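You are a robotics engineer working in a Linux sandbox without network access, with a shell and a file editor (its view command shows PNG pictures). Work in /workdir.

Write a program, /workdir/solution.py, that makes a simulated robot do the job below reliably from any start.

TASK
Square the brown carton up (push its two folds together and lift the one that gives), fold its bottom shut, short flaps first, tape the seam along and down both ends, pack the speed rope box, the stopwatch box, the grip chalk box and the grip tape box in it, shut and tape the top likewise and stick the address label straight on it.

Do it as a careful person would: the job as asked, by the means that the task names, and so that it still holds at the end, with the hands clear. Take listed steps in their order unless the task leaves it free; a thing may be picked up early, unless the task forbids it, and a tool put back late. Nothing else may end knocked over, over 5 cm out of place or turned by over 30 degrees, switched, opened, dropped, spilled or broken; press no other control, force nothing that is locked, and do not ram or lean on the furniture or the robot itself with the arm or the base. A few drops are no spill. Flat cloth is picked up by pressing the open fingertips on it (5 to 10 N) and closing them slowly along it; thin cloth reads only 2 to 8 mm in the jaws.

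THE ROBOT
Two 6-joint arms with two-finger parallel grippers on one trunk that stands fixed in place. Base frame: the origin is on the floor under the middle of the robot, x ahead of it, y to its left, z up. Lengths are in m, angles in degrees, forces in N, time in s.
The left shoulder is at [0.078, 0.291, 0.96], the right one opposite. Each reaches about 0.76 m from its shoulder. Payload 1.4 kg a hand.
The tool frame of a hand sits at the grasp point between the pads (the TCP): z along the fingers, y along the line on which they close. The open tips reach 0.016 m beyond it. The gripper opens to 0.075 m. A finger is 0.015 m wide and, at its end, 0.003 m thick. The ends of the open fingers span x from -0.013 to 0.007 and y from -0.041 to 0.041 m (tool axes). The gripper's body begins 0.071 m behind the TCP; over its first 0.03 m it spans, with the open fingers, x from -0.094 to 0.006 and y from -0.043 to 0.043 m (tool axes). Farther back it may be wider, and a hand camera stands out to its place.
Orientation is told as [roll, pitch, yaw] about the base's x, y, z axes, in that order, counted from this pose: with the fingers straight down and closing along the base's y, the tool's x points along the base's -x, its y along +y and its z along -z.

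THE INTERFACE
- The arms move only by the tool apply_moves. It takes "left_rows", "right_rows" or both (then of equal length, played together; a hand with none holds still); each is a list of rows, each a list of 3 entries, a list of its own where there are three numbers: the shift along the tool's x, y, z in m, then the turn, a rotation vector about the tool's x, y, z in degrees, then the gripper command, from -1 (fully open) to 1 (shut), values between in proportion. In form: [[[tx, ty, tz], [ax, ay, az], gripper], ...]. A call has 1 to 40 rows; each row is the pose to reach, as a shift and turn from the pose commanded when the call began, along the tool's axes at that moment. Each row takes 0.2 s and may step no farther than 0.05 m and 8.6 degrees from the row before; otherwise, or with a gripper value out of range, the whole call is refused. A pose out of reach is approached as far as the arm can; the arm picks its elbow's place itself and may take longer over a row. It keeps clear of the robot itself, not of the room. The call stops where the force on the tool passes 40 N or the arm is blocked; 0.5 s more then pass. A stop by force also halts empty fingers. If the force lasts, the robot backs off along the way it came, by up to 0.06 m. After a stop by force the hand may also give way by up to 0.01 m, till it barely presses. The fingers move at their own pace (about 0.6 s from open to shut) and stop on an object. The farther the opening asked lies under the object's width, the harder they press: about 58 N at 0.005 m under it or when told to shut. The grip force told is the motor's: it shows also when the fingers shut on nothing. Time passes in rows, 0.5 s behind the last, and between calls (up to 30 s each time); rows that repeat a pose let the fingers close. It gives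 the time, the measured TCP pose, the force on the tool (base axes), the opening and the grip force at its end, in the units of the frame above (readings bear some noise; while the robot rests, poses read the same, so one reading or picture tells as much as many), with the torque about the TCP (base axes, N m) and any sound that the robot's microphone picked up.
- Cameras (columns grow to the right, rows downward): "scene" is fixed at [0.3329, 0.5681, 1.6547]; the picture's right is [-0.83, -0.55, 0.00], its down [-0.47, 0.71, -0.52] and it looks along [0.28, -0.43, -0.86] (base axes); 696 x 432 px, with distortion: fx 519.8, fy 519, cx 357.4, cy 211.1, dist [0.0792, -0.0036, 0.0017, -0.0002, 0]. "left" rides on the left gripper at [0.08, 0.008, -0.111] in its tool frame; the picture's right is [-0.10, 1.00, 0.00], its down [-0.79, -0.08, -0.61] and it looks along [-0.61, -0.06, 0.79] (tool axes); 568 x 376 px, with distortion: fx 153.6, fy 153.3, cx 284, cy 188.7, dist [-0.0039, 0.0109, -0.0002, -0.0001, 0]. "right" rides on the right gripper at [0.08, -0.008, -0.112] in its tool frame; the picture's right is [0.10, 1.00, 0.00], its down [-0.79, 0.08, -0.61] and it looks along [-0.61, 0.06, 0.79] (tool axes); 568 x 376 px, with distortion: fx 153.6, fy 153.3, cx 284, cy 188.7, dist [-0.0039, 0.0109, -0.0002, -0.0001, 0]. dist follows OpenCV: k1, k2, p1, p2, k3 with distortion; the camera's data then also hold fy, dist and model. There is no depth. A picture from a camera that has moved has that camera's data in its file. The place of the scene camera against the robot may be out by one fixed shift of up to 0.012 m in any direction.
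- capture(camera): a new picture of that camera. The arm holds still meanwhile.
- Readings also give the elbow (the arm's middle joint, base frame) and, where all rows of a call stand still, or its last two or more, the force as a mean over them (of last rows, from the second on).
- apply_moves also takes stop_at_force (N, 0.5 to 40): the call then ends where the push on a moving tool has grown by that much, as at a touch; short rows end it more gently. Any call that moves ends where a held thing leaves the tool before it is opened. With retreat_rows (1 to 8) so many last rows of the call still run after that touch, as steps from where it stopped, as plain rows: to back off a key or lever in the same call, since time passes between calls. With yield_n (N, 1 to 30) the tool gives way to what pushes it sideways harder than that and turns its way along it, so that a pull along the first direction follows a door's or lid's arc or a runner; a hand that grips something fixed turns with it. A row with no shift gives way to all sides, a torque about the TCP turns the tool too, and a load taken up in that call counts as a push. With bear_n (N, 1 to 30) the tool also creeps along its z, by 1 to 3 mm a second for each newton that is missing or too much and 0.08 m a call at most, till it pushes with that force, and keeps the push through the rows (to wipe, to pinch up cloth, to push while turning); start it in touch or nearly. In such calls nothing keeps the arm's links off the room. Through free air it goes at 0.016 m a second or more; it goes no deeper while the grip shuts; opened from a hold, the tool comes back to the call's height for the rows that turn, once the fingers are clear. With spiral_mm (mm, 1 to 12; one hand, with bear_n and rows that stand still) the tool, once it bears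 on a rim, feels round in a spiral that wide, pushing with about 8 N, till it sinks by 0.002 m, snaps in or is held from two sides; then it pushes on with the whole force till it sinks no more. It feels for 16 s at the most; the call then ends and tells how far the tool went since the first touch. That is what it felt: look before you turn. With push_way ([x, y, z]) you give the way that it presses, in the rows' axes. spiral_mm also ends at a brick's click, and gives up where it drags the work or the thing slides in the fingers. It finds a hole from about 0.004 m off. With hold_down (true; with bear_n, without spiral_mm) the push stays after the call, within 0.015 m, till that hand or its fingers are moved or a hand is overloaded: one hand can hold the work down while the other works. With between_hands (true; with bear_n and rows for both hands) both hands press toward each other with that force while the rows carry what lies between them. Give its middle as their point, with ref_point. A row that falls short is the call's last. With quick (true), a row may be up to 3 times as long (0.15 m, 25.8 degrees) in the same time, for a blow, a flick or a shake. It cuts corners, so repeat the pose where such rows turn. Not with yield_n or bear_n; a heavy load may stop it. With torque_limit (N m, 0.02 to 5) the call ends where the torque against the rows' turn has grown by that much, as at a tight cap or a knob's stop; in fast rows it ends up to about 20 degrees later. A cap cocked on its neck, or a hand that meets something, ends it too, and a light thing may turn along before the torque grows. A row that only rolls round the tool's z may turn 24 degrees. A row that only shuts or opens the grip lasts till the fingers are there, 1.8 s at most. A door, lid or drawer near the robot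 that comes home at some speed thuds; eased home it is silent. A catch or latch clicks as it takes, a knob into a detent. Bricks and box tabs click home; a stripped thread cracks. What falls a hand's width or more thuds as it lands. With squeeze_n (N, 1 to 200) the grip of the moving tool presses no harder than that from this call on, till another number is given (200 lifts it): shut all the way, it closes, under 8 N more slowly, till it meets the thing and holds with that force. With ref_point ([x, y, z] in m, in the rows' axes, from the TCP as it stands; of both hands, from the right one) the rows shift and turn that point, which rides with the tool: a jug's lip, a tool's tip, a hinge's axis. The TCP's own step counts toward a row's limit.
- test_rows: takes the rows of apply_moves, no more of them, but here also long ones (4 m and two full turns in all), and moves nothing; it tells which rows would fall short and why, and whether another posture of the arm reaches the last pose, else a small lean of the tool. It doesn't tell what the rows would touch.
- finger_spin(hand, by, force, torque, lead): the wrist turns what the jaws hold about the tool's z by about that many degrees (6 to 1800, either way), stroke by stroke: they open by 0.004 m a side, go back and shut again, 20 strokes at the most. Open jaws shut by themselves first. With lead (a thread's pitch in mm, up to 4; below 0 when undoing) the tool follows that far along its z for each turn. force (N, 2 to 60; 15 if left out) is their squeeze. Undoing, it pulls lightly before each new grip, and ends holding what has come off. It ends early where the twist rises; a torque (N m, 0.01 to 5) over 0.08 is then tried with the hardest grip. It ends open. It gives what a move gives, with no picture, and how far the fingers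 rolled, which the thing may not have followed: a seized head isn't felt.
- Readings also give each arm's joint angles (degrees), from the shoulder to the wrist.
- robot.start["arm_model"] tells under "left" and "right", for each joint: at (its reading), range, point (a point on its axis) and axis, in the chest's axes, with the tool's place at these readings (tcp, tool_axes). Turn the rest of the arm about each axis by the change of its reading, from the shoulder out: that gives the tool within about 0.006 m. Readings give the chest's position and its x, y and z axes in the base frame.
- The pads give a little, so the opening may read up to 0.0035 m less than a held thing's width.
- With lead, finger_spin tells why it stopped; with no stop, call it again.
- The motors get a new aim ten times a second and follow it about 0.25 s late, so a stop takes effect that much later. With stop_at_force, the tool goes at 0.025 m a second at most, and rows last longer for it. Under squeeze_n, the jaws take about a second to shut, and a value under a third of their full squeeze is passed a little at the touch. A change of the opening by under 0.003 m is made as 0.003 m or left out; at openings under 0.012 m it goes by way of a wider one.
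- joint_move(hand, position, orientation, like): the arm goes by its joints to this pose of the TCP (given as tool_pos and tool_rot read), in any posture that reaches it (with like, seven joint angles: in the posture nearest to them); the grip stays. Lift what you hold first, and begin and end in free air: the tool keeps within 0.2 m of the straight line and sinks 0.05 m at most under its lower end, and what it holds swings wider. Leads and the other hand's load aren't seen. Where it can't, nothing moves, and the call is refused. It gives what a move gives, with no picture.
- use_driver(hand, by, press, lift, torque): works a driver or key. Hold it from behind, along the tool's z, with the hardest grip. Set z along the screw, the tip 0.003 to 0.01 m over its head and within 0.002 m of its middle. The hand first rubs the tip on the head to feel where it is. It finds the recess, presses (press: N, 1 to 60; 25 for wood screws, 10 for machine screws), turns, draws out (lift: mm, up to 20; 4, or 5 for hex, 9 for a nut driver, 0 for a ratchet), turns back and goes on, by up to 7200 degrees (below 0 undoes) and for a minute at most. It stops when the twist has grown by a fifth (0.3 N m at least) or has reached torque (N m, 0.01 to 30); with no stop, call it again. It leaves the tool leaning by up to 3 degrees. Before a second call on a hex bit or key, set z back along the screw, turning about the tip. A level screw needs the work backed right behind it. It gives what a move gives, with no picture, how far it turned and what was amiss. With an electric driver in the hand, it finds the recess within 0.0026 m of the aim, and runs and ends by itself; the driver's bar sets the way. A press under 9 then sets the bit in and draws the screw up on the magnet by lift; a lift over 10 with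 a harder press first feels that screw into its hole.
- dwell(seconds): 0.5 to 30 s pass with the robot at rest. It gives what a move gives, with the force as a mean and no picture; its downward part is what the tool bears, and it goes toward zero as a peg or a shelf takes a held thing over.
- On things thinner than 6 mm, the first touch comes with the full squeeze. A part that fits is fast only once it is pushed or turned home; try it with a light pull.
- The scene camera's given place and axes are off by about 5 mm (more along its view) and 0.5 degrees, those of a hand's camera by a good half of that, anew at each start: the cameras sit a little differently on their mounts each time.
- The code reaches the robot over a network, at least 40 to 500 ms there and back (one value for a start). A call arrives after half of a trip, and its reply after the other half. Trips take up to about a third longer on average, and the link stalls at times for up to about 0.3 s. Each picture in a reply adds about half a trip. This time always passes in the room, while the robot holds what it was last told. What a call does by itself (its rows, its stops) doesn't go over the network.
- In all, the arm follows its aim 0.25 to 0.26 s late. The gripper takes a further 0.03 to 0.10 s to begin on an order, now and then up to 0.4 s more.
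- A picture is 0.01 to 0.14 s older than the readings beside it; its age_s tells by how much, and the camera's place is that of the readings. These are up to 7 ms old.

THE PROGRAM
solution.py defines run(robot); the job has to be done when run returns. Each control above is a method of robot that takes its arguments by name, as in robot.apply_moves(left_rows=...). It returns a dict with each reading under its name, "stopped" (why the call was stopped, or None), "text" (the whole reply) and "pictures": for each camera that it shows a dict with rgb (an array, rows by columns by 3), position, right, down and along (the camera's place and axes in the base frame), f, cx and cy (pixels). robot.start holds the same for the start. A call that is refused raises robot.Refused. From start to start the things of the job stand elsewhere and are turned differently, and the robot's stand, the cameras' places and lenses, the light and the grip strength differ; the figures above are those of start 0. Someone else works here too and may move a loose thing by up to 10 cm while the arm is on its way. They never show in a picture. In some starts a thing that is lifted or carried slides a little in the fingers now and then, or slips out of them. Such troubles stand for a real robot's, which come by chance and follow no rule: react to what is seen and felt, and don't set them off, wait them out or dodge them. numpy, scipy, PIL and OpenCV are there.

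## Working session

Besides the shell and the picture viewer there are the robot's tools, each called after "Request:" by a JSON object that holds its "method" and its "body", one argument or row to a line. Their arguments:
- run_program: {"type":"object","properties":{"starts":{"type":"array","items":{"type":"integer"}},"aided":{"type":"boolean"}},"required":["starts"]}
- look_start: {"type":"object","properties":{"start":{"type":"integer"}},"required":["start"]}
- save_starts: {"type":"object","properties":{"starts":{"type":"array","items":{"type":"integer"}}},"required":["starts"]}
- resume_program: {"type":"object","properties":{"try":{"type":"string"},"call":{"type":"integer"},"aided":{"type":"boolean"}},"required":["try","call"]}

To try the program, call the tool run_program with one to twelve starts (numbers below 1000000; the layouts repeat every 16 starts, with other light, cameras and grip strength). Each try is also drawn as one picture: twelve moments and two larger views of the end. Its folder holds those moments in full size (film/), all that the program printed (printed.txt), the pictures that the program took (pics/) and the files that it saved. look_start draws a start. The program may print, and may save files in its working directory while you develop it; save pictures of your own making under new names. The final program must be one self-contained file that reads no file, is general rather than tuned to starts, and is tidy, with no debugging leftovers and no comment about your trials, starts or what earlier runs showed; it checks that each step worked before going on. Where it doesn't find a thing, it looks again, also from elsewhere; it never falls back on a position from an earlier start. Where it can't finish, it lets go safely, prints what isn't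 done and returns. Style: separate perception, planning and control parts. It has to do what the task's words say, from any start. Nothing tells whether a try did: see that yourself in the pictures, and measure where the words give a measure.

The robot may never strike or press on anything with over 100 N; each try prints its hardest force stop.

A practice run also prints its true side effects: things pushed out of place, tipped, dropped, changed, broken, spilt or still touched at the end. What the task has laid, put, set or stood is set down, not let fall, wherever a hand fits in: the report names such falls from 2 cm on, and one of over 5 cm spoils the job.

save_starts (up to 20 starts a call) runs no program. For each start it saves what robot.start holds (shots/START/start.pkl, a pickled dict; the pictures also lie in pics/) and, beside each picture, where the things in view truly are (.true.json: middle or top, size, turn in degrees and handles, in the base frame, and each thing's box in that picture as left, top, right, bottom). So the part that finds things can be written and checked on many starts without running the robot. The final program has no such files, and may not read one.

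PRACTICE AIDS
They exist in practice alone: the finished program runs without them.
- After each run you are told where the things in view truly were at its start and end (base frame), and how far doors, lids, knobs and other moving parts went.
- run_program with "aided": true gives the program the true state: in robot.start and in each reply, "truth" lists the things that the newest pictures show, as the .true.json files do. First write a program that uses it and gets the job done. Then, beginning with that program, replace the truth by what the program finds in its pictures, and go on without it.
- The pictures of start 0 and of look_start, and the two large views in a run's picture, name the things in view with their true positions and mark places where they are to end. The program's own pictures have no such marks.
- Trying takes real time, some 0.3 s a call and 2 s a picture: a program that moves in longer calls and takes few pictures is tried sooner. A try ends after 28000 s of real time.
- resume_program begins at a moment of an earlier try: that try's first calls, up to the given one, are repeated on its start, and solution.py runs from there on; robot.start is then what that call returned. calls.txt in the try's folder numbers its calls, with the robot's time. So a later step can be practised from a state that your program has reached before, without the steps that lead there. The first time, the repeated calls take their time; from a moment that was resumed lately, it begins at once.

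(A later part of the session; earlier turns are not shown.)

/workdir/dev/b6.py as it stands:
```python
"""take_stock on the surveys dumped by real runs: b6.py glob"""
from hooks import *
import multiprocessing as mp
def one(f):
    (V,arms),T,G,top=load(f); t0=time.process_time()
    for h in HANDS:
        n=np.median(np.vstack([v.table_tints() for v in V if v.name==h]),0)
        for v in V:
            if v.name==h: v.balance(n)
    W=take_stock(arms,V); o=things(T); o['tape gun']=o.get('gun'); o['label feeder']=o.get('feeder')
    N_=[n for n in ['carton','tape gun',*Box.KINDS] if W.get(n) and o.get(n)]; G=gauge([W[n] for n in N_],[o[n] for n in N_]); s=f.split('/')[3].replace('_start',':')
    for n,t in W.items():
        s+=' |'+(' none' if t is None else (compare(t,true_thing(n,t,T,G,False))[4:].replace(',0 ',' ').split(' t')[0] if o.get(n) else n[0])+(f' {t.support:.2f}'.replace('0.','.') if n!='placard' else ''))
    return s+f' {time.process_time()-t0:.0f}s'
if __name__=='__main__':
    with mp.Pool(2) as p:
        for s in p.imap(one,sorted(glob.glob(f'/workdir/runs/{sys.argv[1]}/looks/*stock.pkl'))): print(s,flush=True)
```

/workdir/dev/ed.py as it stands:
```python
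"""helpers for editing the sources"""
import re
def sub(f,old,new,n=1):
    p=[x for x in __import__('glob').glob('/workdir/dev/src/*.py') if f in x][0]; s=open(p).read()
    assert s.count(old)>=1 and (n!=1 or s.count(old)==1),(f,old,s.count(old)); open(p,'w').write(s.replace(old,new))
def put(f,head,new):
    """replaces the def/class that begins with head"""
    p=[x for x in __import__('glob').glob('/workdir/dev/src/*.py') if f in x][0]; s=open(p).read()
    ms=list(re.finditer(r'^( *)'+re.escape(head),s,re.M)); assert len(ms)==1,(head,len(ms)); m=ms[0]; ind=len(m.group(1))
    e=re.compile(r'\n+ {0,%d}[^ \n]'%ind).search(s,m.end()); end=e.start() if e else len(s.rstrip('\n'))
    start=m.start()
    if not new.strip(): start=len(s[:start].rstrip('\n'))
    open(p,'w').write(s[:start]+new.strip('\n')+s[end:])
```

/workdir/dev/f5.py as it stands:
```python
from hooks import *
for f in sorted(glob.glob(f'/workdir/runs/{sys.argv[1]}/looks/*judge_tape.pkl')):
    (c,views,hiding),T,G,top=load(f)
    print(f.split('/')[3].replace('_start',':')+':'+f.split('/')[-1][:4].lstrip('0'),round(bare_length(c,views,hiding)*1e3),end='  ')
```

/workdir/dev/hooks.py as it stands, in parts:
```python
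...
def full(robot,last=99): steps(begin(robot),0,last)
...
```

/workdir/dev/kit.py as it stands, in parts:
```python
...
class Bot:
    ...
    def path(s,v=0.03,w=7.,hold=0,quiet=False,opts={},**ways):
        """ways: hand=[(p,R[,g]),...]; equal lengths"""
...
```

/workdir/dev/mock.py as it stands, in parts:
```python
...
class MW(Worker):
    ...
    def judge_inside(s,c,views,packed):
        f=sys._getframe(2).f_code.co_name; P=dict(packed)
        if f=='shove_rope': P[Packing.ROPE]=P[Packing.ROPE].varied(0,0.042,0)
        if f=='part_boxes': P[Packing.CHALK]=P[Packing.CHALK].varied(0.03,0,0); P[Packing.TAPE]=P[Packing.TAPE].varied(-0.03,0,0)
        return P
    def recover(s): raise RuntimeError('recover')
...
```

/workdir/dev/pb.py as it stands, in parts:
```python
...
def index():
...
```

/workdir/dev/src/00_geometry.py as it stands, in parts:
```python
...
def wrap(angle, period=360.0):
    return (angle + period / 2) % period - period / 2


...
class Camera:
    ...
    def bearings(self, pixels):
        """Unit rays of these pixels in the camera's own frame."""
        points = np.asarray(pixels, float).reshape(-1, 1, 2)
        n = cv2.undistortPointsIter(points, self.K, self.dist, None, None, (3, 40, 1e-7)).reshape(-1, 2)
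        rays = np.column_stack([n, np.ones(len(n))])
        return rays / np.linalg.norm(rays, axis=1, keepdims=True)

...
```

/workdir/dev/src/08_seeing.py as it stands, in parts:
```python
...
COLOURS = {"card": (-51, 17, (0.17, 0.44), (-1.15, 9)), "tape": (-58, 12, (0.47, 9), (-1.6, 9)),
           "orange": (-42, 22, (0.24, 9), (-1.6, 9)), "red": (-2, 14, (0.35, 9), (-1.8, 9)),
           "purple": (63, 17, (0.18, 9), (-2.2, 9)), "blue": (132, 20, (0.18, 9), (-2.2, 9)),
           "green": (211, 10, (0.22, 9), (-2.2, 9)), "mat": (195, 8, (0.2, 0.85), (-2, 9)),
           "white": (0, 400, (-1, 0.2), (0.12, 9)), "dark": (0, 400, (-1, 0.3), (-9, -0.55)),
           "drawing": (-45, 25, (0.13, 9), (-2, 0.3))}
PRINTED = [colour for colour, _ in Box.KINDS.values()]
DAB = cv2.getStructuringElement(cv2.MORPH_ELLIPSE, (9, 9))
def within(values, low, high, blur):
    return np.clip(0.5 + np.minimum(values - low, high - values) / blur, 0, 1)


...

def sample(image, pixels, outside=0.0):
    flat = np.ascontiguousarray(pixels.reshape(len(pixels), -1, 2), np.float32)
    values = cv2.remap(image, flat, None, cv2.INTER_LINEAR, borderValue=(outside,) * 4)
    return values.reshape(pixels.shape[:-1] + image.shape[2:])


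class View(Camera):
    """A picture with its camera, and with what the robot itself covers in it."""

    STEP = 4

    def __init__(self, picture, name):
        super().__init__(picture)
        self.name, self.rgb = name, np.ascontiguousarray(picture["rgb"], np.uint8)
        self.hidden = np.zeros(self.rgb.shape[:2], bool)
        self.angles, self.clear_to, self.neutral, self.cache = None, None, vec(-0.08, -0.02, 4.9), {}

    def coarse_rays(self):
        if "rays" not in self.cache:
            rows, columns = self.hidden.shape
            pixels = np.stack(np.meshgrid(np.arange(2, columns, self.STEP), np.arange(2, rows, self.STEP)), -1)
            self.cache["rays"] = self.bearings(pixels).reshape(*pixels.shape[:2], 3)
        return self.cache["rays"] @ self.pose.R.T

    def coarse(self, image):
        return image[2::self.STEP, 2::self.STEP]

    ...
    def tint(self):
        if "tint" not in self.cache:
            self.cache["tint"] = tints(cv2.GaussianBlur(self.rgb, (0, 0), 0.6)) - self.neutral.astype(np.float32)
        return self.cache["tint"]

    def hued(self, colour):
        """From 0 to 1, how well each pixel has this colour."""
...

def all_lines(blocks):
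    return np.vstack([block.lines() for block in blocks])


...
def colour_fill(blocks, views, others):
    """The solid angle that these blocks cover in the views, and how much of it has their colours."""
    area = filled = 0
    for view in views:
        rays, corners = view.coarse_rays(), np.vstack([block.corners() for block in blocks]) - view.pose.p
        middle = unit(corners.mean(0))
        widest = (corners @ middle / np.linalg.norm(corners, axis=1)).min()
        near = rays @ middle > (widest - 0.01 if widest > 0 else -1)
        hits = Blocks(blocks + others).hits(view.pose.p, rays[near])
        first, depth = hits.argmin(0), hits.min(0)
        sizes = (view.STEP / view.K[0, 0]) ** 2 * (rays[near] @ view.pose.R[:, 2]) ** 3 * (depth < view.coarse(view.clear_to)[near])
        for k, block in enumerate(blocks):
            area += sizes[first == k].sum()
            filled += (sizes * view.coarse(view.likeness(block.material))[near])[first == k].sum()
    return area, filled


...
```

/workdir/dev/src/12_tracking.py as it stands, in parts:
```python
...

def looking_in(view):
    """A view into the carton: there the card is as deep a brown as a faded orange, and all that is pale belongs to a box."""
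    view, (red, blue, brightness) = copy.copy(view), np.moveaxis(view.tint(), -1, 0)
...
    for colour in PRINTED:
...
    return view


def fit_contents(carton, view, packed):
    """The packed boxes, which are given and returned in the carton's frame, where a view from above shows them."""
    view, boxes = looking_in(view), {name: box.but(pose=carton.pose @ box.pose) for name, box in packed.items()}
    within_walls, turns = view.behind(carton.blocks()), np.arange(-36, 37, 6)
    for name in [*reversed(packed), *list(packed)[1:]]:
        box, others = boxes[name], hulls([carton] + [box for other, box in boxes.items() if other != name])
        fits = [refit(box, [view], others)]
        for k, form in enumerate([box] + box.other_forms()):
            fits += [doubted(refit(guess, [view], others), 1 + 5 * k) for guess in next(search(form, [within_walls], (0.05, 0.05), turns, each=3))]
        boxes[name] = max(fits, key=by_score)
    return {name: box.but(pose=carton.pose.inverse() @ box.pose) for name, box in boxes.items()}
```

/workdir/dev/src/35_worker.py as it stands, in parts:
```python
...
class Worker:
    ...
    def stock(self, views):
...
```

```bash
cd /workdir/dev; export OMP_NUM_THREADS=1 OPENBLAS_NUM_THREADS=1; sed -i 's/        return P$/        return {n:b.but(filled=1) for n,b in P.items()}/' mock.py; (python mock.py '[0,4]' > /tmp/m1.txt 2>&1 & python mock.py '[9,13]' > /tmp/m2.txt 2>&1; wait); cat /tmp/m1.txt /tmp/m2.txt | cut -c1-900
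```

```text
== 0 ok calls 508 rows 5697 pics 112 16s
   
   take_label:821 label feeder r -28
== 4 ok calls 512 rows 5715 pics 112 45s
   make_/squa (0.48,-0.23,-82) 0.2 make_/squa (0.48,-0.23,-82) 0.2 make_/squa (0.48,-0.23,-82) 0.2 make_/squa (0.48,-0.23,-82) 0.2
   take_label:821 label feeder r -28
== 9 ok calls 533 rows 5849 pics 116 55s
   make_/squa (0.31,-0.07,-90) -0.3 make_/squa (0.31,-0.07,-90) -0.3 make_/squa (0.41,-0.04,-90) 0.2 make_/squa (0.31,-0.07,-90) -0.3 make_/squa (0.35,-0.05,-80) -0.1 bring/need (0.50,-0.08,-33) 0.7
   take_label:821 label feeder r -29
== 13 ok calls 519 rows 5695 pics 112 45s
   make_/squa (0.39,-0.03,-76) 0.3 make_/squa (0.39,-0.03,-76) 0.3 make_/squa (0.39,-0.03,-76) 0.3 bring/need (0.52,-0.02,-33) 0.6
   play:598 apart -3; take_label:821 label feeder r -29
```

```bash
cd /workdir
cat > solution.py <<'E'
import sys; sys.path.insert(0,'/workdir/dev')
from hooks import *
def run(robot): full(robot)
E
cp -r dev/src /tmp/src_104
```

```text
(no output)
```

Request:
{"method": "run_program", "body": {
  "starts": [16,17,18,19,21,22,23,26],
  "aided": true
}}

```text
start 16: the simulator could not run this start; take another

start 17: the simulator could not run this start; take another

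start 18: the simulator could not run this start; take another

start 19: the simulator could not run this start; take another

start 21: the simulator could not run this start; take another

start 22: the simulator could not run this start; take another

start 23: the simulator could not run this start; take another

start 26: the simulator could not run this start; take another
```

```bash
cd /workdir; ls runs | tail -12; ls runs/104* 2>/dev/null | head -30; tail -5 runs/104_start16/trace.txt; df -h /workdir /tmp | cat; free -m; ps aux --sort=-%mem | head -5
```

```text
103_start15
103_start4
103_start8
103_start9
104_start16
104_start17
104_start18
104_start19
104_start21
104_start22
104_start23
104_start26
runs/104_start16:
looks
moves.txt
pics
printed.txt
solution.py
states.pkl
trace.txt

runs/104_start17:
looks
moves.txt
pics
printed.txt
solution.py
states.pkl
trace.txt

runs/104_start18:
looks
moves.txt
pics
printed.txt
solution.py
states.pkl
trace.txt

runs/104_start19:
looks
moves.txt
0 0s survey
Filesystem      Size  Used Avail Use% Mounted on
/dev/vda        252G  7.2G   74G   9% /
/dev/vda        252G  7.2G   74G   9% /
               total        used        free      shared  buff/cache   available
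Mem:            3984         343        3703          13         123        3640
Swap:              0           0           0
USER       PID %CPU %MEM    VSZ   RSS TTY      STAT START   TIME COMMAND
root         1  0.3  0.4  72248 16876 ?        S<Ll Dec29   2:45 /process_api --firecracker-init --addr 0.0.0.0:2024 --max-ws-buffer-size 32768 --block-local-connections --log-vsock-port 5002 --control-vsock-port 5001 --listen-vsock-port 2024 --tcp-readiness-only --auth-required
agent    18972  0.0  0.1   7112  4204 ?        R    00:37   0:00 ps aux --sort=-%mem
agent      434  0.0  0.0   6092  3340 ?        Ss   Dec29   0:01 bash /dev/fd/3
```

```bash
cd /workdir/runs; for d in 104_*; do echo "$d $(wc -l < $d/trace.txt) $(tail -1 $d/moves.txt | cut -c1-100) | $(ls $d/pics | wc -l) | $(head -c 300 $d/printed.txt)"; ls -la --time-style=full-iso $d/moves.txt | awk '{print $7}'; done; dmesg 2>/dev/null | tail -5
```

```text
104_start16 1 34 49s ? l lag[-1 -2  0] F[0 0 0] w74.9 r lag[2 2 4] F[-1  1  2] w74.9 | bbf=0 bw=178 rbf=-0 rw=2 | 54 | 
00:27:29.145816958
104_start17 1 34 45s ? l lag[ 1 -3  1] F[ 0 -1  1] w75.0 r lag[0 1 2] F[0 0 1] w75.0 | [0.435, -0.14, 0.724] y-70  | 54 | 
00:27:26.569816849
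104_start18 1 34 48s ? l lag[-1 -1  2] F[ 0 -1  1] w74.9 r lag[0 1 3] F[0 0 1] w74.9 | bbf=0 bw=178 rbf=-0 rw=2 | 54 | 
00:27:03.583961875
104_start19 1 34 50s ? l lag[ 1 -1  3] F[0 0 2] w75.0 r lag[2 1 3] F[0 0 1] w75.0 | [0.482, -0.024, 0.724] y-102 t | 54 | 
00:27:30.113816999
104_start21 1 34 46s ? l lag[ 0 -2  2] F[ 0 -1  1] w75.0 r lag[1 3 2] F[0 1 1] w75.0 | [0.406, -0.024, 0.724] y-10 | 54 | 
00:27:03.018460251
104_start22 1 34 54s ? l lag[ 1 -2  3] F[ 0 -1  1] w75.0 r lag[0 2 2] F[0 1 1] w75.0 | [0.398, 0.011, 0.724] y-75  | 54 | 
00:27:09.837816144
104_start23 1 34 46s ? l lag[-1 -2  3] F[ 0 -1  1] w75.1 r lag[0 1 2] F[0 0 1] w75.1 | [0.366, 0.0, 0.724] y-72 t0 | 54 | 
00:27:23.817816733
104_start26 1 34 50s ? l lag[ 0 -2  0] F[ 0 -1  0] w75.0 r lag[1 4 3] F[0 1 1] w75.0 | bbf=0 bw=178 rbf=-0 rw=2 | 54 | 
00:27:05.601815965
```

```bash
cd /workdir/dev; export OMP_NUM_THREADS=1 OPENBLAS_NUM_THREADS=1; cat > /tmp/mem.py <<'E'
import sys; sys.path.insert(0,'/workdir/dev')
import resource
from b6 import *
r=lambda:resource.getrusage(0).ru_maxrss//1024
print(r()); print(one(glob.glob('/workdir/runs/104_start16/looks/*stock.pkl')[0])); print(r())
E
python /tmp/mem.py; grep -n "likeness(\|hued(\|near(" src/*.py | cut -c1-170
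```

```text
130
104:16 |1,-1 y-0.0 .67 |m .76 |-0,1 y1.3 .49 |0,1,-0 y0.5 .34 |0,0 y0.4 .61 |0,-1 y-0.4 .62 |-0,0 y0.0 .69 |0,-0 y0.2 .68 |p 26s
777
src/08_seeing.py:95:    def hued(self, colour):
src/08_seeing.py:106:    def near(self, colour, size=41):
src/08_seeing.py:107:        return cv2.dilate(cv2.blur(self.hued(colour), (5, 5)), np.ones((size, size), np.uint8))
src/08_seeing.py:109:    def likeness(self, material):
src/08_seeing.py:112:            like, (red, _, brightness) = self.hued(material), np.moveaxis(self.tint(), -1, 0)
src/08_seeing.py:114:                like = np.maximum(cv2.morphologyEx(like, cv2.MORPH_CLOSE, DAB), 0.5 * self.hued("white") * self.near(material))
src/08_seeing.py:117:                like = np.maximum(like, 0.7 * np.maximum(glare * self.near("red", 61), (material == "tape") * self.hued("card")))
src/08_seeing.py:120:                like = np.maximum(like, np.maximum(0.5 * unsure, 0.8 * self.hued("tape")))
src/08_seeing.py:205:            likeness = sample(self.view.likeness(material), grid).mean(2)
src/08_seeing.py:249:            filled += (sizes * view.coarse(view.likeness(block.material))[near])[first == k].sum()
src/08_seeing.py:302:            votes, seen = votes + shows * sample(view.likeness(material), pixels), seen + shows
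src/12_tracking.py:104:    view.cache = {**view.cache, ("hued", "orange"): view.hued("orange") * within(red, 0.5, 9, 0.1)}
src/12_tracking.py:107:        view.cache[colour] = np.maximum(view.likeness(colour), 0.9 * pale * view.near(colour))
```

```bash
cd /workdir/dev; export OMP_NUM_THREADS=1 OPENBLAS_NUM_THREADS=1; cat > /tmp/e.py <<'E'
import sys,re; sys.path.insert(0,'/workdir/dev')
from ed import *
p='/workdir/dev/src/08_seeing.py'; s=open(p).read(); a=s.index('    def hued(self'); b=s.index('def all_lines')
s=s[:a]+'''    def hued(self, colour):
        """From 0 to 1, how well each pixel has this colour."""
        red, blue, brightness = np.moveaxis(self.tint(), -1, 0)
        hue, tolerance, saturations, brightnesses = COLOURS[colour]
        tolerance = tolerance + np.float32(22) * (self.rgb.max(-1) > 244)
        like = (within(wrap(np.degrees(np.arctan2(blue, red)) - hue), -tolerance, tolerance, 8)
                * within(np.hypot(red, blue), *saturations, 0.08) * within(brightness, *brightnesses, 0.25))
        if colour == "orange" and self.into_carton:  # where the card is as deep a brown as a faded orange
            like *= within(red, 0.5, 9, 0.1)
        return like

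    def material_map(self, material):
        like, (red, blue, brightness) = self.hued(material), np.moveaxis(self.tint(), -1, 0)
        if material in PRINTED:  # with white lettering, and a white band along one side
            pale = within(np.hypot(red, blue), -1, 0.25, 0.08) * within(brightness, -1.4, 9, 0.25)
            band = 0.9 * pale if self.into_carton else 0.5 * self.hued("white")
            like = np.maximum(cv2.morphologyEx(like, cv2.MORPH_CLOSE, DAB), band * spread_out(like, 41))
        if material in ("red", "tape"):  # which glare, and pale in a glancing light
            glare = within(brightness, 0.15, 9, 0.2) * within(red, -0.06, 9, 0.06) * spread_out(self.hued("red"), 61)
            like = np.maximum(like, 0.7 * (np.maximum(glare, self.hued("card")) if material == "tape" else glare))
        if material == "card":  # which may also be in deep shadow, glaring, or under tape
            unsure = np.maximum(within(brightness, -9, -1.15, 0.25) * within(red, -0.05, 9, 0.08), self.rgb.min(-1) > 215)
            like = np.maximum(like, np.maximum(0.5 * unsure, 0.8 * self.hued("tape")))
        return np.round(255 * like).astype(np.uint8)

    def likeness(self, material, pixels):
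        """From 0 to 1, how much the picture looks like this material at these pixels."""
        if material not in self.cache:
            self.cache[material] = self.material_map(material)
        return sample(self.cache[material], pixels) / 255

    def looking_in(self):
        """This view, taken to show the inside of the carton, where all that is pale belongs to a box."""
        view = copy.copy(self)
        view.into_carton, view.cache = True, {}
        return view


'''+s[b:]
open(p,'w').write(s)
sub('08','''def sample(image''','''def spread_out(image, size):
    return cv2.dilate(cv2.blur(image, (5, 5)), np.ones((size, size), np.uint8))


def sample(image''')
sub('08','    STEP = 4\n','    STEP, into_carton = 4, False\n')
sub('08','sample(self.view.likeness(material), grid).mean(2)','self.view.likeness(material, grid).mean(2)')
sub('08','sample(view.likeness(material), pixels), seen','view.likeness(material, pixels), seen')
sub('08','''            filled += (sizes * view.coarse(view.likeness(block.material))[near])[first == k].sum()''','''            filled += (sizes * view.likeness(block.material, view.coarse_pixels())[near])[first == k].sum()''')
sub('08','''    def coarse_rays(self):
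        if "rays" not in self.cache:
            rows, columns = self.hidden.shape
            pixels = np.stack(np.meshgrid(np.arange(2, columns, self.STEP), np.arange(2, rows, self.STEP)), -1)
            self.cache["rays"] = self.bearings(pixels).reshape(*pixels.shape[:2], 3)
''','''    def coarse_pixels(self):
        rows, columns = self.hidden.shape
        return np.stack(np.meshgrid(np.arange(2, columns, self.STEP), np.arange(2, rows, self.STEP)), -1)

    def coarse_rays(self):
        if "rays" not in self.cache:
            pixels = self.coarse_pixels()
            self.cache["rays"] = self.bearings(pixels).reshape(*pixels.shape[:2], 3)
''')
sub('08','''        for k, block in enumerate(blocks):
            area += sizes[first == k].sum()
            filled += (sizes * view.likeness(block.material, view.coarse_pixels())[near])[first == k].sum()
''','''        for material in {block.material for block in blocks}:
            shown = sizes * np.isin(first, [k for k, block in enumerate(blocks) if block.material == material])
            area, filled = area + shown.sum(), filled + shown @ view.likeness(material, view.coarse_pixels())[near]
''')
put('12','def looking_in','')
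sub('12','looking_in(view), {','view.looking_in(), {')
E
python /tmp/e.py; python /tmp/mem.py;  python ib.py '103*' | grep -v "^[0-9:]* \(|. ok \(([0-9]*) \)\?\)*.s$" | wc -l; python pb.py "run>'103' and n%5==0"
```

```text
130
104:16 |1,-1 y-0.0 .67 |m .76 |-0,1 y1.3 .48 |0,1,-0 y0.4 .34 |0,0 y0.5 .62 |0,-1 y-0.5 .62 |-0,0 y-0.0 .70 |0,-0 y0.1 .68 |p 26s
333
12
addres  press_label 2 NF 1 bad 0 xy 2/2/2 yaw 0/0/0 sup .45 .45 fill .46 .46
box  drag_box 3 NF 2 bad 0 xy 3/3/3 yaw 1/1/1 sup .64 .64 fill .88 .88
box  ferry 13 NF 0 bad 1 xy 2/2/11 yaw 0/0/1 sup .52 .64 fill .53 .75
box  take_box 3 NF 0 bad 0 xy 2/3/3 yaw 1/1/1 sup .60 .63 fill .75 .76
carton  crease_long_flap 3 NF 0 bad 0 xy 2/2/2 yaw 0/1/1 sh 0/1/1 up 5/7/8 sup .44 .49 fill .60 .71
carton  crease_short_flap 6 NF 0 bad 0 xy 2/3/3 yaw 0/1/1 sh 0/1/1 up 2/4/5 sup .45 .55 fill .88 .94
carton  drag_flat 7 NF 0 bad 0 xy 2/3/3 yaw 0/0/0 sh 0/1/1 up 2/2/2 sup .69 .73 fill .99 .99
carton  hold_flaps_shut 3 NF 0 bad 0 xy 2/2/2 yaw 0/1/1 sh 0/0/0 up 1/2/2 sup .38 .43 fill .66 .66
carton  press_long_flaps 1 NF 0 bad 0 xy 1/1/1 yaw 0/0/0 sh 1/1/1 up 3/3/3 sup .54 .54 fill .90 .90
carton  recover 1 NF 0 bad 0 xy 2/2/2 yaw 1/1/1 sh 1/1/1 up 1/1/1 sup .63 .63 fill .98 .98
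carton  slide_by_the_sides 2 NF 0 bad 0 xy 2/2/2 yaw 0/0/0 sh 0/0/0 up 3/6/6 sup .57 .57 fill .95 .95
carton  stand_on_its_head 1 NF 0 bad 0 xy 5/5/5 yaw 1/1/1 sh 2/2/2 up 1/1/1 sup .46 .46 fill .89 .89
carton  take_by_the_folds 1 NF 0 bad 0 xy 3/3/3 yaw 0/0/0 sh 1/1/1 up 1/1/1 sup .61 .61 fill .98 .98
carton  tape_seam 1 NF 0 bad 0 xy 3/3/3 yaw 0/0/0 sh 0/0/0 up 2/2/2 sup .47 .47 fill .88 .88
carton  tow 1 NF 0 bad 0 xy 1/1/1 yaw 0/0/0 sh 0/0/0 up 1/1/1 sup .58 .58 fill .88 .88
carton  tumble_once 4 NF 0 bad 0 xy 3/5/5 yaw 0/1/1 sh 1/1/1 up 0/0/0 sup .53 .60 fill .95 .96
carton T part_boxes 2 NF 0 bad 0 xy 3/3/4 yaw 0/0/0 sh 0/0/0 up 2/2/2 sup .48 .53 fill .84 .85
carton T press_top_short_fl 1 NF 0 bad 0 xy 2/2/2 yaw 0/0/0 sh 0/0/0 up 3/3/3 sup .53 .53 fill .89 .89
carton T put_in 11 NF 0 bad 0 xy 2/2/2 yaw 0/0/1 sh 0/0/1 up 2/2/2 sup .46 .59 fill .75 .82
carton T recover 1 NF 0 bad 0 xy 1/1/1 yaw 0/0/0 sh 0/0/0 up 1/1/1 sup .55 .55 fill .84 .84
carton T tape_seam 3 NF 0 bad 0 xy 2/3/3 yaw 0/0/0 sh 0/0/0 up 1/2/2 sup .48 .50 fill .90 .91
carton T tow 1 NF 0 bad 0 xy 2/2/2 yaw 0/0/0 sh 0/0/0 up 2/2/2 sup .63 .63 fill .89 .89
label   take_label 2 NF 0 bad 0 xy 4/5/5 yaw 0/0/0 sup .28 .29 fill .66 .66
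tape g  put_gun 4 NF 1 bad 0 xy 2/3/3 yaw 1/1/1 sup .37 .42 fill .76 .87
tape g  take_gun 4 NF 0 bad 0 xy 3/3/3 yaw 0/1/1 sup .36 .57 fill .52 .82
time 0.64
```

```bash
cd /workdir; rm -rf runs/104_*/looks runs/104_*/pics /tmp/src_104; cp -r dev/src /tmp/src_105
```

```text
(no output)
```

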